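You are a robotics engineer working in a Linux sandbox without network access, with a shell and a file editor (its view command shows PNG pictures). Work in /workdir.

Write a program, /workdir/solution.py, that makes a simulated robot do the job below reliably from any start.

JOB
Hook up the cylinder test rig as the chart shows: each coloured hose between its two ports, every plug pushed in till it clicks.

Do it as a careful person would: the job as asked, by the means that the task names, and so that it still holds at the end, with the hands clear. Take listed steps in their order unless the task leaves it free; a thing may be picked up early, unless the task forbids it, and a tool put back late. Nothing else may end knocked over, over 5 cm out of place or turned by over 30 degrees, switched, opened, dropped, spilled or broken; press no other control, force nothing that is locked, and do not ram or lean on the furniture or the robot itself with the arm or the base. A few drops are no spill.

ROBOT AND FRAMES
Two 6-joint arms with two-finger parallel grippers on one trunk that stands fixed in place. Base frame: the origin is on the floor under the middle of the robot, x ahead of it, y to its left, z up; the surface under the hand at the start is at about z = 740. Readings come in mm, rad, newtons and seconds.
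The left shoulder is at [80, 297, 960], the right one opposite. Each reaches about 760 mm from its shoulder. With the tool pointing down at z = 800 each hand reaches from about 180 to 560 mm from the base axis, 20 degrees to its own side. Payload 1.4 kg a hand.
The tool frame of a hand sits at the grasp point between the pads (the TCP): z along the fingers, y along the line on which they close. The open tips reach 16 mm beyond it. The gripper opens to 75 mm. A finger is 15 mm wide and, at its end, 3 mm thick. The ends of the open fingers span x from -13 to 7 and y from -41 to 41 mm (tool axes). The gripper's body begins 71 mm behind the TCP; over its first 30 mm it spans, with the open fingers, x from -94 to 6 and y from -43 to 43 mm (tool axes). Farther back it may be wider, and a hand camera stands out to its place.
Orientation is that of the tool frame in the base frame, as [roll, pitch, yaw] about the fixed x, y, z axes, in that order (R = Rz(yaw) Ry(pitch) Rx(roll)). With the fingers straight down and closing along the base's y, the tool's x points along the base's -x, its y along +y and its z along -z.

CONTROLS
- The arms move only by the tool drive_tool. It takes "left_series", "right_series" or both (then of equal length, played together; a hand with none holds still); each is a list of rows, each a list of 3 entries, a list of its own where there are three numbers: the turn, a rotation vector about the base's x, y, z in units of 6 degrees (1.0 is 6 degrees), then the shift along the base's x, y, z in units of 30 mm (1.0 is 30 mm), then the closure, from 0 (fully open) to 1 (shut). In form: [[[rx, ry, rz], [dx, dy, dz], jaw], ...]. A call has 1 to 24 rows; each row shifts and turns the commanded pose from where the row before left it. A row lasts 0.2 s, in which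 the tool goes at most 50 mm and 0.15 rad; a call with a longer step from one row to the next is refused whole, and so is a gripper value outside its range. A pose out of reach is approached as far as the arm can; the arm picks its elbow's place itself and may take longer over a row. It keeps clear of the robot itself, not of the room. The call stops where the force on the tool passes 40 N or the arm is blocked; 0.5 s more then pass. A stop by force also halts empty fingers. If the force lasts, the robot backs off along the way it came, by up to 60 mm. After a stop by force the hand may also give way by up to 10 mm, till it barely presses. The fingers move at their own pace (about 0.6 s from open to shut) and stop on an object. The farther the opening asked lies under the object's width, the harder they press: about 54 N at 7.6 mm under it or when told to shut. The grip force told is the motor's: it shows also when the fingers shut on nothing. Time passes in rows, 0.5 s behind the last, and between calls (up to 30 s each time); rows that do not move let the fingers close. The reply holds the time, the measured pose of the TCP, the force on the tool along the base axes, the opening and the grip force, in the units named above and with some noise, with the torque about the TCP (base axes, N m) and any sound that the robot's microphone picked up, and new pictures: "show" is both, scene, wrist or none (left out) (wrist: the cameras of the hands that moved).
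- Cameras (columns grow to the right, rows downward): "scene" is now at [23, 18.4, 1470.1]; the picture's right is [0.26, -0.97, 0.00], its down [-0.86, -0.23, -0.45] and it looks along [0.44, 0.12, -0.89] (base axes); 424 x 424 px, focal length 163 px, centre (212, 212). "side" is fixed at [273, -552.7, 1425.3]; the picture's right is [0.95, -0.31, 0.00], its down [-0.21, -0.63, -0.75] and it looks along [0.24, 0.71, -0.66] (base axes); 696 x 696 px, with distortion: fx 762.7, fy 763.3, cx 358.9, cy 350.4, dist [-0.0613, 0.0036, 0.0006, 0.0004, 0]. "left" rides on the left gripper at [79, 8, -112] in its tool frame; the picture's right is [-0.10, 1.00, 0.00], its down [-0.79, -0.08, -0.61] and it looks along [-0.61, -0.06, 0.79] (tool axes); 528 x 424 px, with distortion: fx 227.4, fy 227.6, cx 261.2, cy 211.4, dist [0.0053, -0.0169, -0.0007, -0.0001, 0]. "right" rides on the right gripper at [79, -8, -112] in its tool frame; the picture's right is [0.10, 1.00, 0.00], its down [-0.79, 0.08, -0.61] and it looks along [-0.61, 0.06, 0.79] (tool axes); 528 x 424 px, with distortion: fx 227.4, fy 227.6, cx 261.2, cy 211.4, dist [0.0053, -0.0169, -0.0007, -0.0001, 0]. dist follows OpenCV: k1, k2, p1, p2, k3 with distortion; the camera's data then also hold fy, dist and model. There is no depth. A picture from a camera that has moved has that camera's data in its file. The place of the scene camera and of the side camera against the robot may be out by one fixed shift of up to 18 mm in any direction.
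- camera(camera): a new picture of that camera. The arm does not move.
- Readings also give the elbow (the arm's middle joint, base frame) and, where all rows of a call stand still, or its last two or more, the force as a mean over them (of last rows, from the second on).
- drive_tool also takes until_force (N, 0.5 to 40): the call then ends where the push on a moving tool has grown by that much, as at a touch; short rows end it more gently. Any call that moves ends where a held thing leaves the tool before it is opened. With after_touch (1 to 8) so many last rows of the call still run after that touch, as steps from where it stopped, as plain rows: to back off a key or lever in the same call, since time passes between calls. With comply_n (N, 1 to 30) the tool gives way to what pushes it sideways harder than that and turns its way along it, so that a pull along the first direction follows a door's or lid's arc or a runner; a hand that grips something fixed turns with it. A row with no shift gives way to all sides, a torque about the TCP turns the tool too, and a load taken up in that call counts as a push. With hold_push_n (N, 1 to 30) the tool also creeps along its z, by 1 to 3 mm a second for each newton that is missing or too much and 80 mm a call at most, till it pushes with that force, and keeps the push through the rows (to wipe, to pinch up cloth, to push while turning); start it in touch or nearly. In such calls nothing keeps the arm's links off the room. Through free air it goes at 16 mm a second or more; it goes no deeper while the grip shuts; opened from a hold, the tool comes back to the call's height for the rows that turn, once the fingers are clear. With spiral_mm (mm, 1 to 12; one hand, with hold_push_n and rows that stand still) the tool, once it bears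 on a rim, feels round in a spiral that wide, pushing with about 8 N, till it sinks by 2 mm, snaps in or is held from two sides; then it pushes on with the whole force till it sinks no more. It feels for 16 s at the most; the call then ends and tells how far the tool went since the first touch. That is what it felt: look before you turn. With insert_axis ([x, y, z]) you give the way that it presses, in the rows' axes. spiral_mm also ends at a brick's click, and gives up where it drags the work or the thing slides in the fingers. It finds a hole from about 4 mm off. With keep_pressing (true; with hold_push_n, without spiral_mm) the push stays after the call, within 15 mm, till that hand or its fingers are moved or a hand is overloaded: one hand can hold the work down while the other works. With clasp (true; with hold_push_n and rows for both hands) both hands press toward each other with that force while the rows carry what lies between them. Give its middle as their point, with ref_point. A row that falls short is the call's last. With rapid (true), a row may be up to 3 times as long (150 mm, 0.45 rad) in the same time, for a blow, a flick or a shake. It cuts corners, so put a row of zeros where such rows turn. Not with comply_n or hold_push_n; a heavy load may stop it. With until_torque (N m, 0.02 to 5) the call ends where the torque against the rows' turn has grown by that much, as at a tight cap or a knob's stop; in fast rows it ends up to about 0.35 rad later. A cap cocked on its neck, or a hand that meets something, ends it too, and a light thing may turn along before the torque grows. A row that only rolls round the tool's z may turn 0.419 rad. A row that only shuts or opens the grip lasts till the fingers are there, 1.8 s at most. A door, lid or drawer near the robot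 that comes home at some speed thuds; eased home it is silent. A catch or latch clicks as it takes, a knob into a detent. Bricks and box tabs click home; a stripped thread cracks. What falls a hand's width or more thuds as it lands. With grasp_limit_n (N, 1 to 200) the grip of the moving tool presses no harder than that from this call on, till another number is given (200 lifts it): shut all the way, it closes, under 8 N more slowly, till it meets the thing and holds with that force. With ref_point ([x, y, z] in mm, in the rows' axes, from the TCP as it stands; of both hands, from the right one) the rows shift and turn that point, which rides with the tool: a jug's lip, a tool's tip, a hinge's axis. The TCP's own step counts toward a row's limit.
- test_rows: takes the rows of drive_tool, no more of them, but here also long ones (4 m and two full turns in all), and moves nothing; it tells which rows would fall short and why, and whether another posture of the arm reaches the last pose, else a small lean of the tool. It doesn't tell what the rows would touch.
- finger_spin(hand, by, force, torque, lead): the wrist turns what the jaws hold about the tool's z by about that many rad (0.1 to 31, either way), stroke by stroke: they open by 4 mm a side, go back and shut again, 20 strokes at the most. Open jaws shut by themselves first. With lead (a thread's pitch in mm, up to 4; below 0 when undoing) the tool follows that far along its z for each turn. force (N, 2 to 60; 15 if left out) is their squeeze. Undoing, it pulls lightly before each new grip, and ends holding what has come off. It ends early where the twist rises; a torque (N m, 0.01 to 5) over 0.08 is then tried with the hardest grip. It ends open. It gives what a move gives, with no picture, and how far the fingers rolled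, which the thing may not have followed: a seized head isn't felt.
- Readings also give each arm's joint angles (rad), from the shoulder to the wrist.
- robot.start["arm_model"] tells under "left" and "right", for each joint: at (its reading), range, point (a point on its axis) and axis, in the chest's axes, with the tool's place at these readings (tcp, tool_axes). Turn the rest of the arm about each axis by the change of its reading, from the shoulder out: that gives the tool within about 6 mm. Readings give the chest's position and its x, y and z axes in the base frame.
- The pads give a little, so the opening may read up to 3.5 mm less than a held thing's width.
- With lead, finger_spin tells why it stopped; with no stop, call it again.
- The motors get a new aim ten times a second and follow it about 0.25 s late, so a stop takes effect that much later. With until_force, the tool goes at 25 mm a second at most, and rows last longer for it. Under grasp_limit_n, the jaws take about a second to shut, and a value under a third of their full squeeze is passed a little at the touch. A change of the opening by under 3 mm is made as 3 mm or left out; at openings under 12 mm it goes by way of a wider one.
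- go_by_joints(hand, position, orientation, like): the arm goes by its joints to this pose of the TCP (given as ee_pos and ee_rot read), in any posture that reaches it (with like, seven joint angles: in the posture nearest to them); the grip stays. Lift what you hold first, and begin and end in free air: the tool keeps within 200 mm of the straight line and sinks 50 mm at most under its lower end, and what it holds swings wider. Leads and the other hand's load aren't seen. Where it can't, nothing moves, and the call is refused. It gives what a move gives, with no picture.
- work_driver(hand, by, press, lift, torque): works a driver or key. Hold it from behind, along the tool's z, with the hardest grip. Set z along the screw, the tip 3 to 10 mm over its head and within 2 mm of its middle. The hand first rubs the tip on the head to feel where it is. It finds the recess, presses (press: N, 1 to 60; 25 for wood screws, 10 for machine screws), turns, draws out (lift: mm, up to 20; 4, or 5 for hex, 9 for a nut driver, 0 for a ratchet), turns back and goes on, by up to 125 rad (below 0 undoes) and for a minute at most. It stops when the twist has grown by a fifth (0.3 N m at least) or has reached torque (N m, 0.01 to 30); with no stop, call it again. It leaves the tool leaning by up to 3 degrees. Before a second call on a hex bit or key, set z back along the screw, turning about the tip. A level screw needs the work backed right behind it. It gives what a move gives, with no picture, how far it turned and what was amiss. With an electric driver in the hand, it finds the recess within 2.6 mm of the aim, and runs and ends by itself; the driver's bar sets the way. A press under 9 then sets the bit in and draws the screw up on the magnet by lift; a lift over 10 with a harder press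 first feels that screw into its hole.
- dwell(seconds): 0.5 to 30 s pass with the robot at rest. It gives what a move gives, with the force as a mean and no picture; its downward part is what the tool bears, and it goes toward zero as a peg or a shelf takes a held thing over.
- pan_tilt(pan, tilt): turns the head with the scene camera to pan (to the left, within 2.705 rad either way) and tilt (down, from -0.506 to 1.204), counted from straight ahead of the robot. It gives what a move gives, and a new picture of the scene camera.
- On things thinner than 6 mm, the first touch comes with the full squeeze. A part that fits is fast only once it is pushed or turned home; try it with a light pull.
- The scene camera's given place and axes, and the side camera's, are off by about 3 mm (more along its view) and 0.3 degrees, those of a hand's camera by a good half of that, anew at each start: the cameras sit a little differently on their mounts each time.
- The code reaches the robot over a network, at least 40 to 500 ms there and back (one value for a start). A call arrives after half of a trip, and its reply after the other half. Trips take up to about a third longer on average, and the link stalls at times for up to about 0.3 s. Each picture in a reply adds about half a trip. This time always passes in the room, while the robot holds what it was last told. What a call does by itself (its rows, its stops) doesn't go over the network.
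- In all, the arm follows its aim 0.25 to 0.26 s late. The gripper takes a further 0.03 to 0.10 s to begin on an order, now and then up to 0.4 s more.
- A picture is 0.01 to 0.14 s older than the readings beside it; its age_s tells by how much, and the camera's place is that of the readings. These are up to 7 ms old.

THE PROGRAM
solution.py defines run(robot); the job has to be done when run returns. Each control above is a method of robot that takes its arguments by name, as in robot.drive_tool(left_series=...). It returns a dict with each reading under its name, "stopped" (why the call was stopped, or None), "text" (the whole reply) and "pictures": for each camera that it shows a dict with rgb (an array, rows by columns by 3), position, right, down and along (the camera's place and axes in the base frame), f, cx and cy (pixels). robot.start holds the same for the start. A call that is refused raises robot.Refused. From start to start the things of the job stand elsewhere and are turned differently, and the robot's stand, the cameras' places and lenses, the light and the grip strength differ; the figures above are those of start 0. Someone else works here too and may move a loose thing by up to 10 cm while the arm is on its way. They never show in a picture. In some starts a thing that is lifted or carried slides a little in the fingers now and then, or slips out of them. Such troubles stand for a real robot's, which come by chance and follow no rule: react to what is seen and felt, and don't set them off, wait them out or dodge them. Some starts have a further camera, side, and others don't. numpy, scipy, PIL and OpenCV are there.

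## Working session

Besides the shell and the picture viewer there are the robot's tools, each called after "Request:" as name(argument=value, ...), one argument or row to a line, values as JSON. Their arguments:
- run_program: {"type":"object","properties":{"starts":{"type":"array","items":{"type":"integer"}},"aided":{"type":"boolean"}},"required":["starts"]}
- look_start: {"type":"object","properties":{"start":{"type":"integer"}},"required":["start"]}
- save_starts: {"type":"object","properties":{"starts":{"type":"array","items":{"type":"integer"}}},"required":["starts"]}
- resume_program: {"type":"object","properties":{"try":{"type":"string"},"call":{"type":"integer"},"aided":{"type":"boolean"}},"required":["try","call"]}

Start 0 reads:
time_s: 0.0
left_ee_pos: [298.5, 262.5, 1033.5]
left_ee_rot: [3.136, 0.012, 3.133]
left_wrist_force: [0.2, 0.1, -0.4]
left_ft_torque: [0.0, 0.0, 0.0]
left_width: 74.9
left_grip_force: 0.2
left_joint angles: [0.138, 0.058, 0.0, 1.55, 1.522, 1.576, 0.127]
left_elbow: [95.0, 295.0, 1223.9]
right_ee_pos: [272.7, -5.8, 1005.3]
right_ee_rot: [3.129, 0.0, -3.133]
right_wrist_force: [-0.6, 0.0, -0.6]
right_ft_torque: [0.0, -0.01, 0.0]
right_width: 74.9
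right_grip_force: 0.0
right_joint angles: [0.85, 0.478, 0.0, 1.127, 1.525, 1.562, 0.841]
right_elbow: [153.0, -194.1, 1193.9]
chest position: [-0.0, 0.1, 960.0]
chest axes: [[1.0, 0.0, 0.0], [0.0, 1.0, 0.0], [0.0, 0.0, 1.0]]
head pan, tilt: [0.26, 1.1]
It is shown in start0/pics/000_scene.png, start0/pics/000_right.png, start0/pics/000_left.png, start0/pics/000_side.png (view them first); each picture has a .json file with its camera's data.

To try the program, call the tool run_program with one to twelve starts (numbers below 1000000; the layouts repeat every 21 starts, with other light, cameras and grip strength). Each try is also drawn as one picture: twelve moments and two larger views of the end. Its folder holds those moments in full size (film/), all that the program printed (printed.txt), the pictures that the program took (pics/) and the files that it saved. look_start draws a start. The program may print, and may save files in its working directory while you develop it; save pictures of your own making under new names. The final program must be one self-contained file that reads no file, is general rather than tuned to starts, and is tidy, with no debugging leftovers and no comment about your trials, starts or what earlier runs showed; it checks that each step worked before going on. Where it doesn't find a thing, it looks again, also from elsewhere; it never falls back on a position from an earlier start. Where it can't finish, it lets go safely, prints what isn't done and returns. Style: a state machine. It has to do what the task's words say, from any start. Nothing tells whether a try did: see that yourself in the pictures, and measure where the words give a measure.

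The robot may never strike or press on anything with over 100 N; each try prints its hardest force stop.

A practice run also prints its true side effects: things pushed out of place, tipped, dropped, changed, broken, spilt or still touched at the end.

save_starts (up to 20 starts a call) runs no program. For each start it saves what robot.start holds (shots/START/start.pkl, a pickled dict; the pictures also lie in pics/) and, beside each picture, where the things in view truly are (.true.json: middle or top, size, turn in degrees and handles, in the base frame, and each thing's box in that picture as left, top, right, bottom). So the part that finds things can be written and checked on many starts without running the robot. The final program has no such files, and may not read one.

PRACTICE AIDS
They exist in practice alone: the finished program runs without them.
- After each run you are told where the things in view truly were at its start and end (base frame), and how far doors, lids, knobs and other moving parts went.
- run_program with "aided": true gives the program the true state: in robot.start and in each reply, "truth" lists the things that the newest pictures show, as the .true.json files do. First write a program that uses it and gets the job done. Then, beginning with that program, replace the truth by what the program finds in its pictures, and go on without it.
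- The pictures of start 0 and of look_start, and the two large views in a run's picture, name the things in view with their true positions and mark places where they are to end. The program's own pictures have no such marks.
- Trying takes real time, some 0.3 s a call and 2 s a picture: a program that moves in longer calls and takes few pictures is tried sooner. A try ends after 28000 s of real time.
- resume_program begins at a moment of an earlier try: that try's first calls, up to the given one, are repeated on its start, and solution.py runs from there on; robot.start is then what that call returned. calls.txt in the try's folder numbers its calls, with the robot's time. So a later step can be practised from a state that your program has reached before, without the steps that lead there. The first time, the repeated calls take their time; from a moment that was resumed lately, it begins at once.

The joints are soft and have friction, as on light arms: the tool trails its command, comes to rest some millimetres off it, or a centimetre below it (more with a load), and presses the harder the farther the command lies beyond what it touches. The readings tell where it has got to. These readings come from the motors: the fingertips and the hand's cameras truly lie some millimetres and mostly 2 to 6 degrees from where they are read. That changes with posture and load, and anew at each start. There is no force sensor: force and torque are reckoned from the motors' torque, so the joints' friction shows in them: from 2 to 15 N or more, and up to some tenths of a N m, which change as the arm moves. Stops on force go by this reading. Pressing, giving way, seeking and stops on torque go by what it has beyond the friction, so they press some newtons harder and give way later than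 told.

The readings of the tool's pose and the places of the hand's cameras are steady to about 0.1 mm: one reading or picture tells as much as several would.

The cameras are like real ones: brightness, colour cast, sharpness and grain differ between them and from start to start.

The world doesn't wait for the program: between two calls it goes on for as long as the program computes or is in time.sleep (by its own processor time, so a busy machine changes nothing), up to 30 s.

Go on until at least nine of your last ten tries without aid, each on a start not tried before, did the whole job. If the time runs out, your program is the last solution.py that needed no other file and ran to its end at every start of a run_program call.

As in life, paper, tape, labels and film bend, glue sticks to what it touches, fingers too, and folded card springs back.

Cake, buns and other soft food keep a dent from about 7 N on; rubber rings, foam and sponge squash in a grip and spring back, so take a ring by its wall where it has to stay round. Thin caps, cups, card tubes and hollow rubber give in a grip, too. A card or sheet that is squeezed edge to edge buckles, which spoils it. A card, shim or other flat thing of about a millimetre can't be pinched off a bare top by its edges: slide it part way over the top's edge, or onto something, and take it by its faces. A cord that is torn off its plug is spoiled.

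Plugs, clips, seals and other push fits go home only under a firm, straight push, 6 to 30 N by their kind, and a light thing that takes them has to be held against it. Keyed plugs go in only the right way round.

```bash
cd /workdir; ls -laR . | head -60; cat start0/pics/*.json; nproc; free -g; python3 -c "import numpy, scipy, cv2, PIL; print(numpy.__version__, scipy.__version__, cv2.__version__, PIL.__version__)"; pip list 2>/dev/null
```

```text
.:
total 16
drwxr-xr-x  4 agent agent 4096 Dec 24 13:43 .
drwxr-xr-x 22 root  root  4096 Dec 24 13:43 ..
drwxr-xr-x  2 agent agent 4096 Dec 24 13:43 pics
drwxr-xr-x  3 agent agent 4096 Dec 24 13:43 start0

./pics:
total 8
drwxr-xr-x 2 agent agent 4096 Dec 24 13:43 .
drwxr-xr-x 4 agent agent 4096 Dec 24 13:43 ..

./start0:
total 12
drwxr-xr-x 3 agent agent 4096 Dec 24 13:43 .
drwxr-xr-x 4 agent agent 4096 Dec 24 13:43 ..
drwxr-xr-x 2 agent agent 4096 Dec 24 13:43 pics

./start0/pics:
total 1796
drwxr-xr-x 2 agent agent   4096 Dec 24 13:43 .
drwxr-xr-x 3 agent agent   4096 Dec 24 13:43 ..
-rw-r--r-- 1 agent agent    274 Jan  1  1970 000_left.json
-rw-r--r-- 1 agent agent 372290 Jan  1  1970 000_left.png
-rw-r--r-- 1 agent agent    273 Jan  1  1970 000_right.json
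-rw-r--r-- 1 agent agent 379192 Jan  1  1970 000_right.png
-rw-r--r-- 1 agent agent    194 Jan  1  1970 000_scene.json
-rw-r--r-- 1 agent agent 273936 Jan  1  1970 000_scene.png
-rw-r--r-- 1 agent agent    274 Jan  1  1970 000_side.json
-rw-r--r-- 1 agent agent 782338 Jan  1  1970 000_side.png
{"position": [218.9, 270.9, 1145.0], "right": [0.1059, 0.9944, 0.0056], "down": [0.7782, -0.0864, 0.622], "along": [0.619, -0.0615, -0.783], "f": 227.4, "cx": 261.2, "cy": 211.4, "fy": 227.6, "dist": [0.0053, -0.0169, -0.0007, -0.0001, 0], "model": "radial", "age_s": 0.047}{"position": [194.2, -15.8, 1117.4], "right": [-0.1075, 0.9941, 0.0124], "down": [0.7863, 0.0774, 0.613], "along": [0.6085, 0.0756, -0.79], "f": 227.4, "cx": 261.2, "cy": 211.4, "fy": 227.6, "dist": [0.0053, -0.0169, -0.0007, -0.0001, 0], "model": "radial", "age_s": 0.049}{"position": [23.0, 18.4, 1470.1], "right": [0.2578, -0.9662, 0.0], "down": [-0.8608, -0.2297, -0.4542], "along": [0.4389, 0.1171, -0.8909], "f": 162.7, "cx": 212.0, "cy": 212.0, "age_s": 0.026}{"position": [273.0, -552.7, 1425.3], "right": [0.9496, -0.3133, 0.0], "down": [-0.2071, -0.6277, -0.7504], "along": [0.2351, 0.7126, -0.661], "f": 762.7, "cx": 358.9, "cy": 350.4, "fy": 763.3, "dist": [-0.0613, 0.0036, 0.0006, 0.0004, 0], "model": "radial", "age_s": 0.045}2
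               total        used        free      shared  buff/cache   available
Mem:               3           0           3           0           0           3
Swap:              0           0           0
2.3.5 1.16.1 4.12.0 12.3.0
```

View /workdir/start0/pics/000_scene.png

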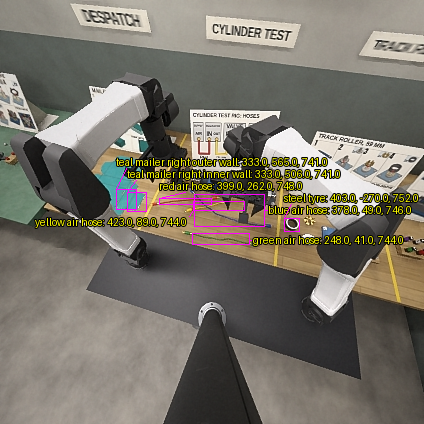

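View /workdir/start0/pics/000_side.png

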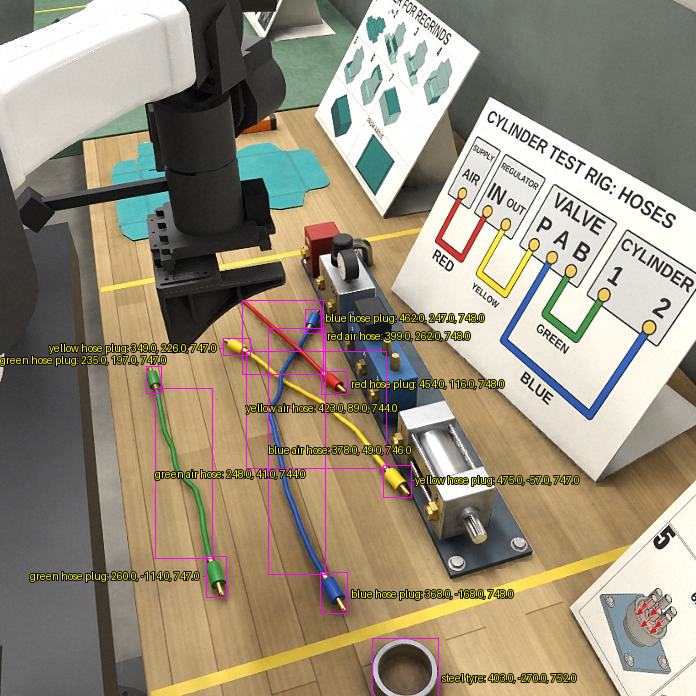

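View /workdir/start0/pics/000_right.png

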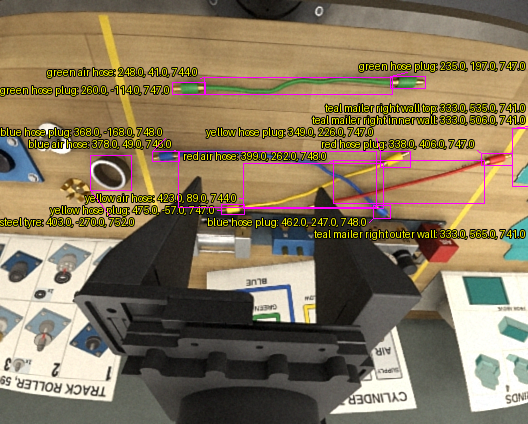

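View /workdir/start0/pics/000_left.png

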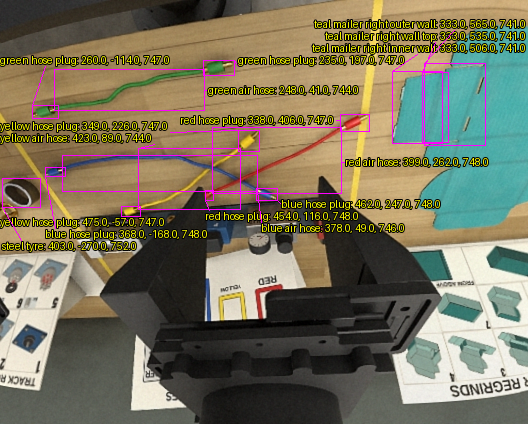

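Request:
save_starts(
  starts=[0,1,2,3,4,5,6,7,8,9,10,11,12,13,14,15,16,17,18,19],
)

```text
shots/0: start.pkl, pics/000_scene.true.json, pics/000_right.true.json, pics/000_left.true.json, pics/000_side.true.json
shots/1: start.pkl, pics/000_scene.true.json, pics/000_right.true.json, pics/000_left.true.json, pics/000_side.true.json
shots/2: start.pkl, pics/000_scene.true.json, pics/000_right.true.json, pics/000_left.true.json, pics/000_side.true.json
shots/3: start.pkl, pics/000_scene.true.json, pics/000_right.true.json, pics/000_left.true.json, pics/000_side.true.json
shots/4: start.pkl, pics/000_scene.true.json, pics/000_right.true.json, pics/000_left.true.json, pics/000_side.true.json
shots/5: start.pkl, pics/000_scene.true.json, pics/000_right.true.json, pics/000_left.true.json, pics/000_side.true.json
shots/6: start.pkl, pics/000_scene.true.json, pics/000_right.true.json, pics/000_left.true.json, pics/000_side.true.json
shots/7: start.pkl, pics/000_scene.true.json, pics/000_right.true.json, pics/000_left.true.json, pics/000_side.true.json
shots/8: start.pkl, pics/000_scene.true.json, pics/000_right.true.json, pics/000_left.true.json, pics/000_side.true.json
shots/9: start.pkl, pics/000_scene.true.json, pics/000_right.true.json, pics/000_left.true.json, pics/000_side.true.json
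shots/10: start.pkl, pics/000_scene.true.json, pics/000_right.true.json, pics/000_left.true.json, pics/000_side.true.json
shots/11: start.pkl, pics/000_scene.true.json, pics/000_right.true.json, pics/000_left.true.json, pics/000_side.true.json
shots/12: start.pkl, pics/000_scene.true.json, pics/000_right.true.json, pics/000_left.true.json, pics/000_side.true.json
shots/13: start.pkl, pics/000_scene.true.json, pics/000_right.true.json, pics/000_left.true.json, pics/000_side.true.json
shots/14: start.pkl, pics/000_scene.true.json, pics/000_right.true.json, pics/000_left.true.json, pics/000_side.true.json
shots/15: start.pkl, pics/000_scene.true.json, pics/000_right.true.json, pics/000_left.true.json, pics/000_side.true.json
shots/16: start.pkl, pics/000_scene.true.json, pics/000_right.true.json, pics/000_left.true.json, pics/000_side.true.json
shots/17: start.pkl, pics/000_scene.true.json, pics/000_right.true.json, pics/000_left.true.json, pics/000_side.true.json
shots/18: start.pkl, pics/000_scene.true.json, pics/000_right.true.json, pics/000_left.true.json, pics/000_side.true.json
shots/19: start.pkl, pics/000_scene.true.json, pics/000_right.true.json, pics/000_left.true.json, pics/000_side.true.json
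```

```bash
cd /workdir; ls shots/0 shots/0/pics; cat shots/0/pics/000_side.true.json; echo; python3 -c "
import pickle
s=pickle.load(open('shots/0/start.pkl','rb'))
for k,v in s.items():
    if k=='pictures':
        for c,p in v.items(): print(c,{a:(b if a!='rgb' else b.shape) for a,b in p.items()})
    else: print(k,':',v)
"
```

```text
shots/0:
pics
start.pkl

shots/0/pics:
000_left.json
000_left.png
000_left.true.json
000_right.json
000_right.png
000_right.true.json
000_scene.json
000_scene.png
000_scene.true.json
000_side.json
000_side.png
000_side.true.json
{"time_s": 0.0, "things": [{"name": "red air hose", "centre": [399.0, 262.0, 748.0], "corners": [[346.0, 387.0, 747.0], [446.0, 136.0, 747.0], [446.0, 136.0, 747.0], [346.0, 387.0, 747.0]], "top_z": 752.0, "box": [242, 300, 323, 374]}, {"name": "red hose plug", "centre": [338.0, 406.0, 747.0], "size": [15.0, 15.0, 46.0], "yaw": -158.0, "tilt": 90, "foot_top_z": [737.0, 758.0]}, {"name": "red hose plug", "centre": [454.0, 116.0, 748.0], "size": [15.0, 15.0, 46.0], "yaw": 22.0, "tilt": 91, "foot_top_z": [737.0, 759.0], "box": [321, 371, 347, 394]}, {"name": "yellow air hose", "centre": [423.0, 89.0, 744.0], "corners": [[361.0, 209.0, 747.0], [469.0, -36.0, 747.0], [469.0, -36.0, 747.0], [361.0, 209.0, 747.0]], "top_z": 747.0, "box": [246, 351, 386, 468]}, {"name": "yellow hose plug", "centre": [349.0, 226.0, 747.0], "size": [15.0, 15.0, 46.0], "yaw": -146.0, "tilt": 90, "foot_top_z": [739.0, 756.0], "box": [223, 338, 250, 355]}, {"name": "yellow hose plug", "centre": [475.0, -57.0, 747.0], "size": [15.0, 15.0, 46.0], "yaw": 15.0, "tilt": 90, "foot_top_z": [739.0, 756.0], "box": [383, 465, 411, 497]}, {"name": "green air hose", "centre": [248.0, 41.0, 744.0], "corners": [[237.0, 176.0, 747.0], [259.0, -93.0, 747.0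], [259.0, -93.0, 747.0], [237.0, 176.0, 747.0]], "top_z": 747.0, "box": [155, 388, 212, 558]}, {"name": "green hose plug", "centre": [235.0, 197.0, 747.0], "size": [15.0, 15.0, 46.0], "yaw": -178.0, "tilt": 90, "foot_top_z": [740.0, 755.0], "box": [146, 366, 161, 393]}, {"name": "green hose plug", "centre": [260.0, -114.0, 747.0], "size": [15.0, 15.0, 46.0], "yaw": 5.0, "tilt": 90, "foot_top_z": [740.0, 755.0], "box": [206, 556, 226, 597]}, {"name": "blue air hose", "centre": [378.0, 49.0, 746.0], "corners": [[364.0, -147.0, 748.0], [364.0, -147.0, 748.0], [451.0, 229.0, 748.0], [451.0, 229.0, 748.0]], "top_z": 749.0, "box": [268, 328, 325, 574]}, {"name": "blue hose plug", "centre": [462.0, 247.0, 748.0], "size": [15.0, 15.0, 46.0], "yaw": -33.0, "tilt": 90, "foot_top_z": [737.0, 758.0], "box": [305, 309, 321, 333]}, {"name": "blue hose plug", "centre": [368.0, -168.0, 748.0], "size": [15.0, 15.0, 46.0], "yaw": -171.0, "tilt": 90, "foot_top_z": [738.0, 758.0], "box": [320, 572, 347, 613]}, {"name": "teal mailer right inner wall", "centre": [333.0, 506.0, 741.0], "handles": [[333.0, 488.0, 741.0]], "moves": "turns", "axis": [-1.0, 0.0, 0.0], "pivot": [333.0, 532.0, 741.0], "now": 0.0, "shut_open": [90.0, 0.0]}, {"name": "steel tyre", "centre": [403.0, -270.0, 752.0], "size": [59.0, 59.0, 24.0], "yaw": -90.0, "tilt": 0, "foot_top_z": [740.0, 763.0], "box": [372, 638, 438, 713]}, {"name": "teal mailer right wall top", "centre": [333.0, 535.0, 741.0], "moves": "turns", "axis": [-1.0, 0.0, 0.0], "pivot": [333.0, 539.0, 741.0], "now": 0.0, "shut_open": [90.0, 0.0]}, {"name": "teal mailer right outer wall", "centre": [333.0, 565.0, 741.0], "moves": "turns", "axis": [-1.0, 0.0, 0.0], "pivot": [333.0, 592.0, 741.0], "now": -0.0, "shut_open": [90.0, 0.0]}]}
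stopped : None
text : time_s: 0.0
left_ee_pos: [298.5, 262.5, 1033.5]
left_ee_rot: [3.136, 0.012, 3.133]
left_wrist_force: [0.2, 0.1, -0.4]
left_ft_torque: [0.0, 0.0, 0.0]
left_width: 74.9
left_grip_force: 0.2
left_joint angles: [0.138, 0.058, 0.0, 1.55, 1.522, 1.576, 0.127]
left_elbow: [95.0, 295.0, 1223.9]
right_ee_pos: [272.7, -5.8, 1005.3]
right_ee_rot: [3.129, 0.0, -3.133]
right_wrist_force: [-0.6, 0.0, -0.6]
right_ft_torque: [0.0, -0.01, 0.0]
right_width: 74.9
right_grip_force: 0.0
right_joint angles: [0.85, 0.478, 0.0, 1.127, 1.525, 1.562, 0.841]
right_elbow: [153.0, -194.1, 1193.9]
chest position: [-0.0, 0.1, 960.0]
chest axes: [[1.0, 0.0, 0.0], [0.0, 1.0, 0.0], [0.0, 0.0, 1.0]]
head pan, tilt: [0.26, 1.1]
time_s : 0.0
left_ee_pos : [298.5, 262.5, 1033.5]
left_ee_rot : [3.136, 0.012, 3.133]
left_wrist_force : [0.2, 0.1, -0.4]
left_ft_torque : [0.0, 0.0, 0.0]
left_width : 74.9
left_grip_force : 0.2
left_joint angles : [0.138, 0.058, 0.0, 1.55, 1.522, 1.576, 0.127]
left_elbow : [95.0, 295.0, 1223.9]
right_ee_pos : [272.7, -5.8, 1005.3]
right_ee_rot : [3.129, 0.0, -3.133]
right_wrist_force : [-0.6, 0.0, -0.6]
right_ft_torque : [0.0, -0.01, 0.0]
right_width : 74.9
right_grip_force : 0.0
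right_joint angles : [0.85, 0.478, 0.0, 1.127, 1.525, 1.562, 0.841]
right_elbow : [153.0, -194.1, 1193.9]
chest position : [-0.0, 0.1, 960.0]
chest axes : [[1.0, 0.0, 0.0], [0.0, 1.0, 0.0], [0.0, 0.0, 1.0]]
head pan, tilt : [0.26, 1.1]
scene {'position': array([  23. ,   18.4, 1470.1]), 'right': array([ 0.2578, -0.9662,  0.    ]), 'down': array([-0.8608, -0.2297, -0.4542]), 'along': array([ 0.4389,  0.1171, -0.8909]), 'f': 162.7, 'cx': 212.0, 'cy': 212.0, 'age_s': 0.026, 'rgb': (424, 424, 3)}
right {'position': array([ 194.2,  -15.8, 1117.4]), 'right': array([-0.1075,  0.9941,  0.0124]), 'down': array([0.7863, 0.0774, 0.613 ]), 'along': array([ 0.6085,  0.0756, -0.79  ]), 'f': 227.4, 'cx': 261.2, 'cy': 211.4, 'fy': 227.6, 'dist': array([ 0.0053, -0.0169, -0.0007, -0.0001,  0.    ]), 'model': 'radial', 'age_s': 0.049, 'rgb': (424, 528, 3)}
left {'position': array([ 218.9,  270.9, 1145. ]), 'right': array([0.1059, 0.9944, 0.0056]), 'down': array([ 0.7782, -0.0864,  0.622 ]), 'along': array([ 0.619 , -0.0615, -0.783 ]), 'f': 227.4, 'cx': 261.2, 'cy': 211.4, 'fy': 227.6, 'dist': array([ 0.0053, -0.0169, -0.0007, -0.0001,  0.    ]), 'model': 'radial', 'age_s': 0.047, 'rgb': (424, 528, 3)}
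side {'position': array([ 273. , -552.7, 1425.3]), 'right': array([ 0.9496, -0.3133,  0.    ]), 'down': array([-0.2071, -0.6277, -0.7504]), 'along': array([ 0.2351,  0.7126, -0.661 ]), 'f': 762.7, 'cx': 358.9, 'cy': 350.4, 'fy': 763.3, 'dist': array([-0.0613,  0.0036,  0.0006,  0.0004,  0.    ]), 'model': 'radial', 'age_s': 0.045, 'rgb': (696, 696, 3)}
arm_model : {'left': {'at': [0.13718, 0.0576, 0.0, 1.55055, 1.52105, 1.57673, 0.12793], 'range': [[-2.58309, 3.01942], [-1.53589, 2.05949], [0.0, 0.0], [0.03491, 3.05433], [-1.53589, 1.53589], [0.03491, 3.10669], [-2.05949, 2.05949]], 'point': [[60.0, 300.0, -40.9], [79.8, 297.2, 0.0], [79.8, 297.2, 0.0], [94.9, 295.2, 263.6], [339.6, 261.4, 314.4], [379.6, 255.9, 240.9], [341.0, 261.4, 205.1]], 'axis': [[0.0, 0.0, -1.0], [0.1368, 0.9906, 0.0], [0.0, 0.0, 0.0], [0.1368, 0.9906, 0.0], [0.1368, 0.9906, 0.0], [0.9905, -0.1368, 0.0124], [-0.0131, -0.0043, 0.9999]], 'slides': [False, False, False, False, False, False, False], 'tcp': [298.7, 262.4, 73.5], 'tool_axes': [[-0.9999, 0.0093, -0.013], [0.0092, 0.9999, 0.0044], [0.0131, 0.0043, -0.9999]]}, 'right': {'at': [0.85067, 0.47805, 0.0, 1.12818, 1.52594, 1.56277, 0.84125], 'range': [[-2.58309, 3.01942], [-1.53589, 2.05949], [0.0, 0.0], [0.03491, 3.05433], [-1.53589, 1.53589], [0.03491, 3.10669], [-2.05949, 2.05949]], 'point': [[60.0, -300.0, -40.9], [73.2, -284.9, 0.0], [73.2, -284.9, 0.0], [153.3, -193.7, 234.4], [316.2, -8.0, 285.7], [342.7, 22.2, 212.1], [316.6, -7.1, 176.4]], 'axis': [[0.0, 0.0, 1.0], [-0.7517, 0.6595, 0.0], [0.0, 0.0, 0.0], [-0.7517, 0.6595, 0.0], [-0.7517, 0.6595, 0.0], [-0.6595, -0.7516, -0.0095], [0.0002, 0.0124, -0.9999]], 'slides': [False, False, False, False, False, False, False], 'tcp': [272.7, -5.9, 45.4], 'tool_axes': [[-1.0, -0.0094, -0.0003], [-0.0094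, 0.9999, 0.0124], [0.0002, 0.0124, -0.9999]]}}
```

Request:
save_starts(
  starts=[20,21,22,23,24,25,26,27,28,29,30,31,32,33,34,35,36,37,38,39],
)

```text
shots/20: start.pkl, pics/000_scene.true.json, pics/000_right.true.json, pics/000_left.true.json, pics/000_side.true.json
shots/21: start.pkl, pics/000_scene.true.json, pics/000_right.true.json, pics/000_left.true.json, pics/000_side.true.json
shots/22: start.pkl, pics/000_scene.true.json, pics/000_right.true.json, pics/000_left.true.json, pics/000_side.true.json
shots/23: start.pkl, pics/000_scene.true.json, pics/000_right.true.json, pics/000_left.true.json, pics/000_side.true.json
shots/24: start.pkl, pics/000_scene.true.json, pics/000_right.true.json, pics/000_left.true.json, pics/000_side.true.json
shots/25: start.pkl, pics/000_scene.true.json, pics/000_right.true.json, pics/000_left.true.json, pics/000_side.true.json
shots/26: start.pkl, pics/000_scene.true.json, pics/000_right.true.json, pics/000_left.true.json, pics/000_side.true.json
shots/27: start.pkl, pics/000_scene.true.json, pics/000_right.true.json, pics/000_left.true.json, pics/000_side.true.json
shots/28: start.pkl, pics/000_scene.true.json, pics/000_right.true.json, pics/000_left.true.json, pics/000_side.true.json
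shots/29: start.pkl, pics/000_scene.true.json, pics/000_right.true.json, pics/000_left.true.json, pics/000_side.true.json
shots/30: start.pkl, pics/000_scene.true.json, pics/000_right.true.json, pics/000_left.true.json, pics/000_side.true.json
shots/31: start.pkl, pics/000_scene.true.json, pics/000_right.true.json, pics/000_left.true.json, pics/000_side.true.json
shots/32: start.pkl, pics/000_scene.true.json, pics/000_right.true.json, pics/000_left.true.json, pics/000_side.true.json
shots/33: start.pkl, pics/000_scene.true.json, pics/000_right.true.json, pics/000_left.true.json, pics/000_side.true.json
shots/34: start.pkl, pics/000_scene.true.json, pics/000_right.true.json, pics/000_left.true.json, pics/000_side.true.json
shots/35: start.pkl, pics/000_scene.true.json, pics/000_right.true.json, pics/000_left.true.json, pics/000_side.true.json
shots/36: start.pkl, pics/000_scene.true.json, pics/000_right.true.json, pics/000_left.true.json, pics/000_side.true.json
shots/37: start.pkl, pics/000_scene.true.json, pics/000_right.true.json, pics/000_left.true.json, pics/000_side.true.json
shots/38: start.pkl, pics/000_scene.true.json, pics/000_right.true.json, pics/000_left.true.json, pics/000_side.true.json
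shots/39: start.pkl, pics/000_scene.true.json, pics/000_right.true.json, pics/000_left.true.json, pics/000_side.true.json
```

```bash
cd /workdir; mkdir -p dev; cat > dev/mont.py <<'E'
import pickle, numpy as np, cv2, sys
def load(i): return pickle.load(open(f'/workdir/shots/{i}/start.pkl','rb'))
if __name__=='__main__':
    for i in range(40):
        s=load(i); print(i, list(s['pictures']), s['left_ee_pos'], s['right_ee_pos'], s['head pan, tilt'], s['chest position'], s['pictures']['scene']['f'], s['pictures']['scene']['rgb'].shape, s['pictures']['left']['f'],s['pictures']['left']['rgb'].shape, s['pictures'].get('side',{}).get('position'))
    for b in range(4):
        ims=[]
        for i in range(b*6,b*6+6):
            s=load(i)
            if 'side' in s['pictures']: ims.append(cv2.resize(s['pictures']['side']['rgb'],(640,640)))
            else: ims.append(np.zeros((640,640,3),np.uint8))
        m=np.vstack([np.hstack(ims[:3]),np.hstack(ims[3:])])
        cv2.imwrite(f'/workdir/dev/side{b}.png',m[...,::-1])
E
python3 dev/mont.py
```

```text
0 ['scene', 'right', 'left', 'side'] [298.5, 262.5, 1033.5] [272.7, -5.8, 1005.3] [0.26, 1.1] [-0.0, 0.1, 960.0] 162.7 (424, 424, 3) 227.4 (424, 528, 3) [ 273.  -552.7 1425.3]
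1 ['scene', 'right', 'left', 'side'] [346.1, 240.9, 1004.9] [278.2, -430.0, 1004.5] [0.141, 1.107] [-0.1, 0.2, 959.8] 185.9 (424, 424, 3) 227.4 (424, 528, 3) [ 124.  -253.4 1728.9]
2 ['scene', 'right', 'left', 'side'] [313.0, 122.3, 1005.2] [307.4, -131.2, 1005.1] [0.07, 1.009] [-0.2, -0.2, 959.8] 164.1 (424, 424, 3) 227.4 (424, 528, 3) [ 555.5 -444.5 1637.8]
3 ['scene', 'right', 'left', 'side'] [270.3, 49.3, 1005.1] [334.4, -282.9, 1005.3] [-0.333, 1.133] [0.0, -0.1, 960.1] 179.5 (424, 424, 3) 227.4 (424, 528, 3) [ 592.5  282.1 1594.5]
4 ['scene', 'right', 'left', 'side'] [318.4, 233.6, 1004.9] [268.3, -50.2, 1005.6] [0.077, 1.086] [-0.1, 0.1, 959.9] 184.0 (424, 424, 3) 227.4 (424, 528, 3) [ 441.  -537.9 1492.1]
5 ['scene', 'right', 'left', 'side'] [259.3, 90.1, 1005.0] [252.5, -104.2, 1031.8] [-0.131, 1.009] [0.0, 0.1, 960.1] 168.3 (424, 424, 3) 227.4 (424, 528, 3) [ 186.7 -648.  1468. ]
6 ['scene', 'right', 'left', 'side'] [304.3, 136.6, 1005.2] [263.7, -78.2, 1004.9] [0.175, 1.058] [0.0, -0.1, 960.0] 171.4 (424, 424, 3) 227.4 (424, 528, 3) [ 197.2  762.4 1328.2]
7 ['scene', 'right', 'left', 'side'] [311.5, 121.5, 1005.5] [256.9, -95.7, 1005.5] [-0.166, 1.11] [0.0, 0.1, 960.0] 173.9 (424, 424, 3) 227.4 (424, 528, 3) [ 343.8 -532.2 1566.7]
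8 ['scene', 'right', 'left', 'side'] [275.6, 189.5, 1028.8] [269.4, -52.8, 1005.2] [0.211, 1.131] [0.0, 0.2, 960.0] 177.1 (424, 424, 3) 227.4 (424, 528, 3) [ 188.1  925.4 1119. ]
9 ['scene', 'right', 'left', 'side'] [290.3, 167.2, 1004.9] [261.6, -82.6, 1005.2] [-0.059, 1.049] [-0.0, 0.1, 959.9] 204.9 (424, 424, 3) 227.4 (424, 528, 3) [ 650.2  389.9 1592.2]
10 ['scene', 'right', 'left', 'side'] [272.4, 29.2, 1005.4] [292.0, -161.9, 1005.2] [-0.113, 1.049] [-0.2, -0.1, 960.0] 164.4 (424, 424, 3) 227.4 (424, 528, 3) [ 123.   569.1 1349.3]
11 ['scene', 'right', 'left', 'side'] [305.2, 135.3, 1005.3] [311.9, -121.5, 1005.4] [0.023, 1.1] [-0.2, -0.0, 960.1] 161.8 (424, 424, 3) 227.4 (424, 528, 3) [ 159.6 -682.2 1237.5]
12 ['scene', 'right', 'left', 'side'] [300.1, 147.7, 1005.1] [247.4, -121.2, 1031.2] [0.136, 1.131] [0.2, -0.1, 960.1] 168.8 (424, 424, 3) 227.4 (424, 528, 3) [  87.6  858.  1062.4]
13 ['scene', 'right', 'left', 'side'] [291.7, 164.8, 1005.4] [268.7, -48.4, 1005.6] [0.087, 1.087] [0.0, 0.1, 960.0] 179.5 (424, 424, 3) 227.4 (424, 528, 3) [  28.2  690.9 1399.2]
14 ['scene', 'right', 'left', 'side'] [297.0, 261.8, 1030.1] [266.9, -54.0, 1005.4] [0.194, 1.093] [-0.0, 0.1, 960.0] 159.4 (424, 424, 3) 227.4 (424, 528, 3) [ 591.3  691.  1475.3]
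15 ['scene', 'right', 'left', 'side'] [272.0, 39.6, 1005.2] [326.8, -220.7, 1005.4] [-0.183, 1.044] [-0.1, 0.1, 960.1] 206.6 (424, 424, 3) 227.4 (424, 528, 3) [ 550.4 -676.7 1519.3]
16 ['scene', 'right', 'left', 'side'] [308.6, 128.3, 1005.7] [295.7, -158.2, 1005.0] [-0.021, 1.044] [-0.1, -0.1, 959.9] 202.0 (424, 424, 3) 227.4 (424, 528, 3) [ 158.5  719.2 1376.2]
17 ['scene', 'right', 'left', 'side'] [324.9, 226.6, 1005.1] [267.7, -56.6, 1005.4] [0.136, 1.04] [0.0, -0.0, 959.9] 206.5 (424, 424, 3) 227.4 (424, 528, 3) [ 315.9  703.6 1525.9]
18 ['scene', 'right', 'left', 'side'] [324.8, 227.5, 1005.1] [268.0, -57.2, 1005.6] [0.197, 1.044] [0.1, 0.1, 960.0] 216.9 (424, 424, 3) 227.4 (424, 528, 3) [ 231.5  842.3 1391.7]
19 ['scene', 'right', 'left', 'side'] [265.2, 73.5, 1005.0] [283.7, -177.3, 1005.2] [-0.195, 1.073] [0.0, 0.1, 960.0] 190.9 (424, 424, 3) 227.4 (424, 528, 3) [ 305.8  468.2 1581.1]
20 ['scene', 'right', 'left', 'side'] [257.8, 88.9, 1005.3] [300.2, -147.7, 1005.3] [-0.005, 1.126] [0.0, 0.0, 960.1] 207.0 (424, 424, 3) 227.4 (424, 528, 3) [ 246.8  678.4 1346.8]
21 ['scene', 'right', 'left', 'side'] [286.9, 274.1, 1005.0] [269.8, -38.3, 1005.9] [0.278, 1.107] [0.0, -0.1, 960.0] 198.3 (424, 424, 3) 227.4 (424, 528, 3) [ 598.6   29.7 1733.7]
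22 ['scene', 'right', 'left', 'side'] [325.2, 226.4, 1005.0] [269.3, -51.9, 1005.4] [0.12, 1.044] [0.0, 0.2, 960.0] 203.0 (424, 424, 3) 227.4 (424, 528, 3) [  88.2 -639.9 1170.1]
23 ['scene', 'right', 'left', 'side'] [258.2, 88.4, 1005.3] [261.9, -81.1, 1004.9] [-0.01, 1.014] [0.0, -0.1, 960.1] 175.9 (424, 424, 3) 227.4 (424, 528, 3) [ 228.7  820.9 1153.4]
24 ['scene', 'right', 'left', 'side'] [272.2, 36.6, 1005.4] [281.6, -179.1, 1025.4] [-0.274, 1.119] [-0.1, -0.0, 960.0] 166.0 (424, 424, 3) 227.4 (424, 528, 3) [ 169.4 -740.7 1388. ]
25 ['scene', 'right', 'left', 'side'] [350.0, 239.0, 1004.9] [267.7, -58.3, 1005.4] [-0.054, 1.145] [0.1, -0.0, 960.0] 158.1 (424, 424, 3) 227.4 (424, 528, 3) [ 176.  -750.4 1071.7]
26 ['scene', 'right', 'left', 'side'] [271.7, 441.4, 1002.6] [246.4, -479.1, 1004.3] [-0.052, 1.145] [0.1, -0.0, 960.0] 179.8 (424, 424, 3) 227.4 (424, 528, 3) [ 138.1  846.9 1123.4]
27 ['scene', 'right', 'left', 'side'] [311.1, 120.5, 1005.2] [261.9, -81.4, 1004.9] [0.166, 1.115] [-0.2, -0.1, 960.0] 196.7 (424, 424, 3) 227.4 (424, 528, 3) [ 549.4  -62.6 1716.8]
28 ['scene', 'right', 'left', 'side'] [310.7, 123.5, 1005.1] [258.5, -90.6, 1004.8] [-0.101, 1.087] [0.0, -0.0, 959.9] 165.8 (424, 424, 3) 227.4 (424, 528, 3) [ 260.7  775.4 1064.1]
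29 ['scene', 'right', 'left', 'side'] [331.6, 267.2, 1029.1] [268.5, -52.5, 1005.3] [0.197, 1.159] [0.0, -0.1, 960.0] 184.5 (424, 424, 3) 227.4 (424, 528, 3) [ 383.  -465.9 1602.4]
30 ['scene', 'right', 'left', 'side'] [254.7, 464.9, 1002.6] [307.4, -129.6, 1005.7] [0.11, 1.091] [0.0, -0.0, 960.1] 189.9 (424, 424, 3) 227.4 (424, 528, 3) [ 551.8  808.  1421.7]
31 ['scene', 'right', 'left', 'side'] [266.1, 69.2, 1004.8] [307.1, -248.6, 1005.1] [-0.07, 1.045] [-0.1, 0.0, 960.0] 195.7 (424, 424, 3) 227.4 (424, 528, 3) [ 168.7  582.5 1355.8]
32 ['scene', 'right', 'left', 'side'] [303.2, 140.5, 1005.3] [302.7, -140.6, 1005.3] [0.049, 1.103] [-0.0, 0.1, 959.8] 191.8 (424, 424, 3) 227.4 (424, 528, 3) [ 488.   645.6 1443.6]
33 ['scene', 'right', 'left', 'side'] [304.6, 138.4, 1005.1] [256.6, -97.1, 1005.1] [0.192, 1.145] [0.0, 0.1, 960.3] 168.7 (424, 424, 3) 227.4 (424, 528, 3) [ 121.5 -625.8 1397. ]
34 ['scene', 'right', 'left', 'side'] [296.9, 152.3, 1005.3] [270.1, -38.4, 1005.7] [0.15, 1.093] [0.1, -0.0, 960.2] 209.6 (424, 424, 3) 227.4 (424, 528, 3) [ 243.1 -548.8 1490.9]
35 ['scene', 'right', 'left', 'side'] [337.1, 287.8, 1005.0] [270.6, -42.8, 1005.2] [0.276, 1.105] [-0.1, 0.1, 960.1] 161.6 (424, 424, 3) 227.4 (424, 528, 3) [ 209.6 -523.4 1530.8]
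36 ['scene', 'right', 'left', 'side'] [268.4, 48.2, 1005.6] [287.0, -172.3, 1005.1] [-0.194, 1.042] [-0.1, 0.0, 960.2] 158.3 (424, 424, 3) 227.4 (424, 528, 3) [ 576.9 -203.9 1729.9]
37 ['scene', 'right', 'left', 'side'] [311.3, 125.1, 1005.1] [296.6, -153.8, 1004.8] [-0.024, 1.045] [-0.0, -0.1, 960.0] 168.6 (424, 424, 3) 227.4 (424, 528, 3) [ 650.9 -439.2 1636.5]
38 ['scene', 'right', 'left', 'side'] [308.1, 249.6, 1004.6] [272.7, -16.8, 1005.9] [0.195, 1.04] [0.0, -0.1, 960.0] 187.9 (424, 424, 3) 227.4 (424, 528, 3) [ 287.2 -469.8 1566.9]
39 ['scene', 'right', 'left', 'side'] [295.0, 263.7, 1004.8] [267.8, -59.4, 1005.2] [0.234, 1.059] [0.0, 0.1, 960.0] 175.4 (424, 424, 3) 227.4 (424, 528, 3) [ 215.8  939.6 1167.2]
```

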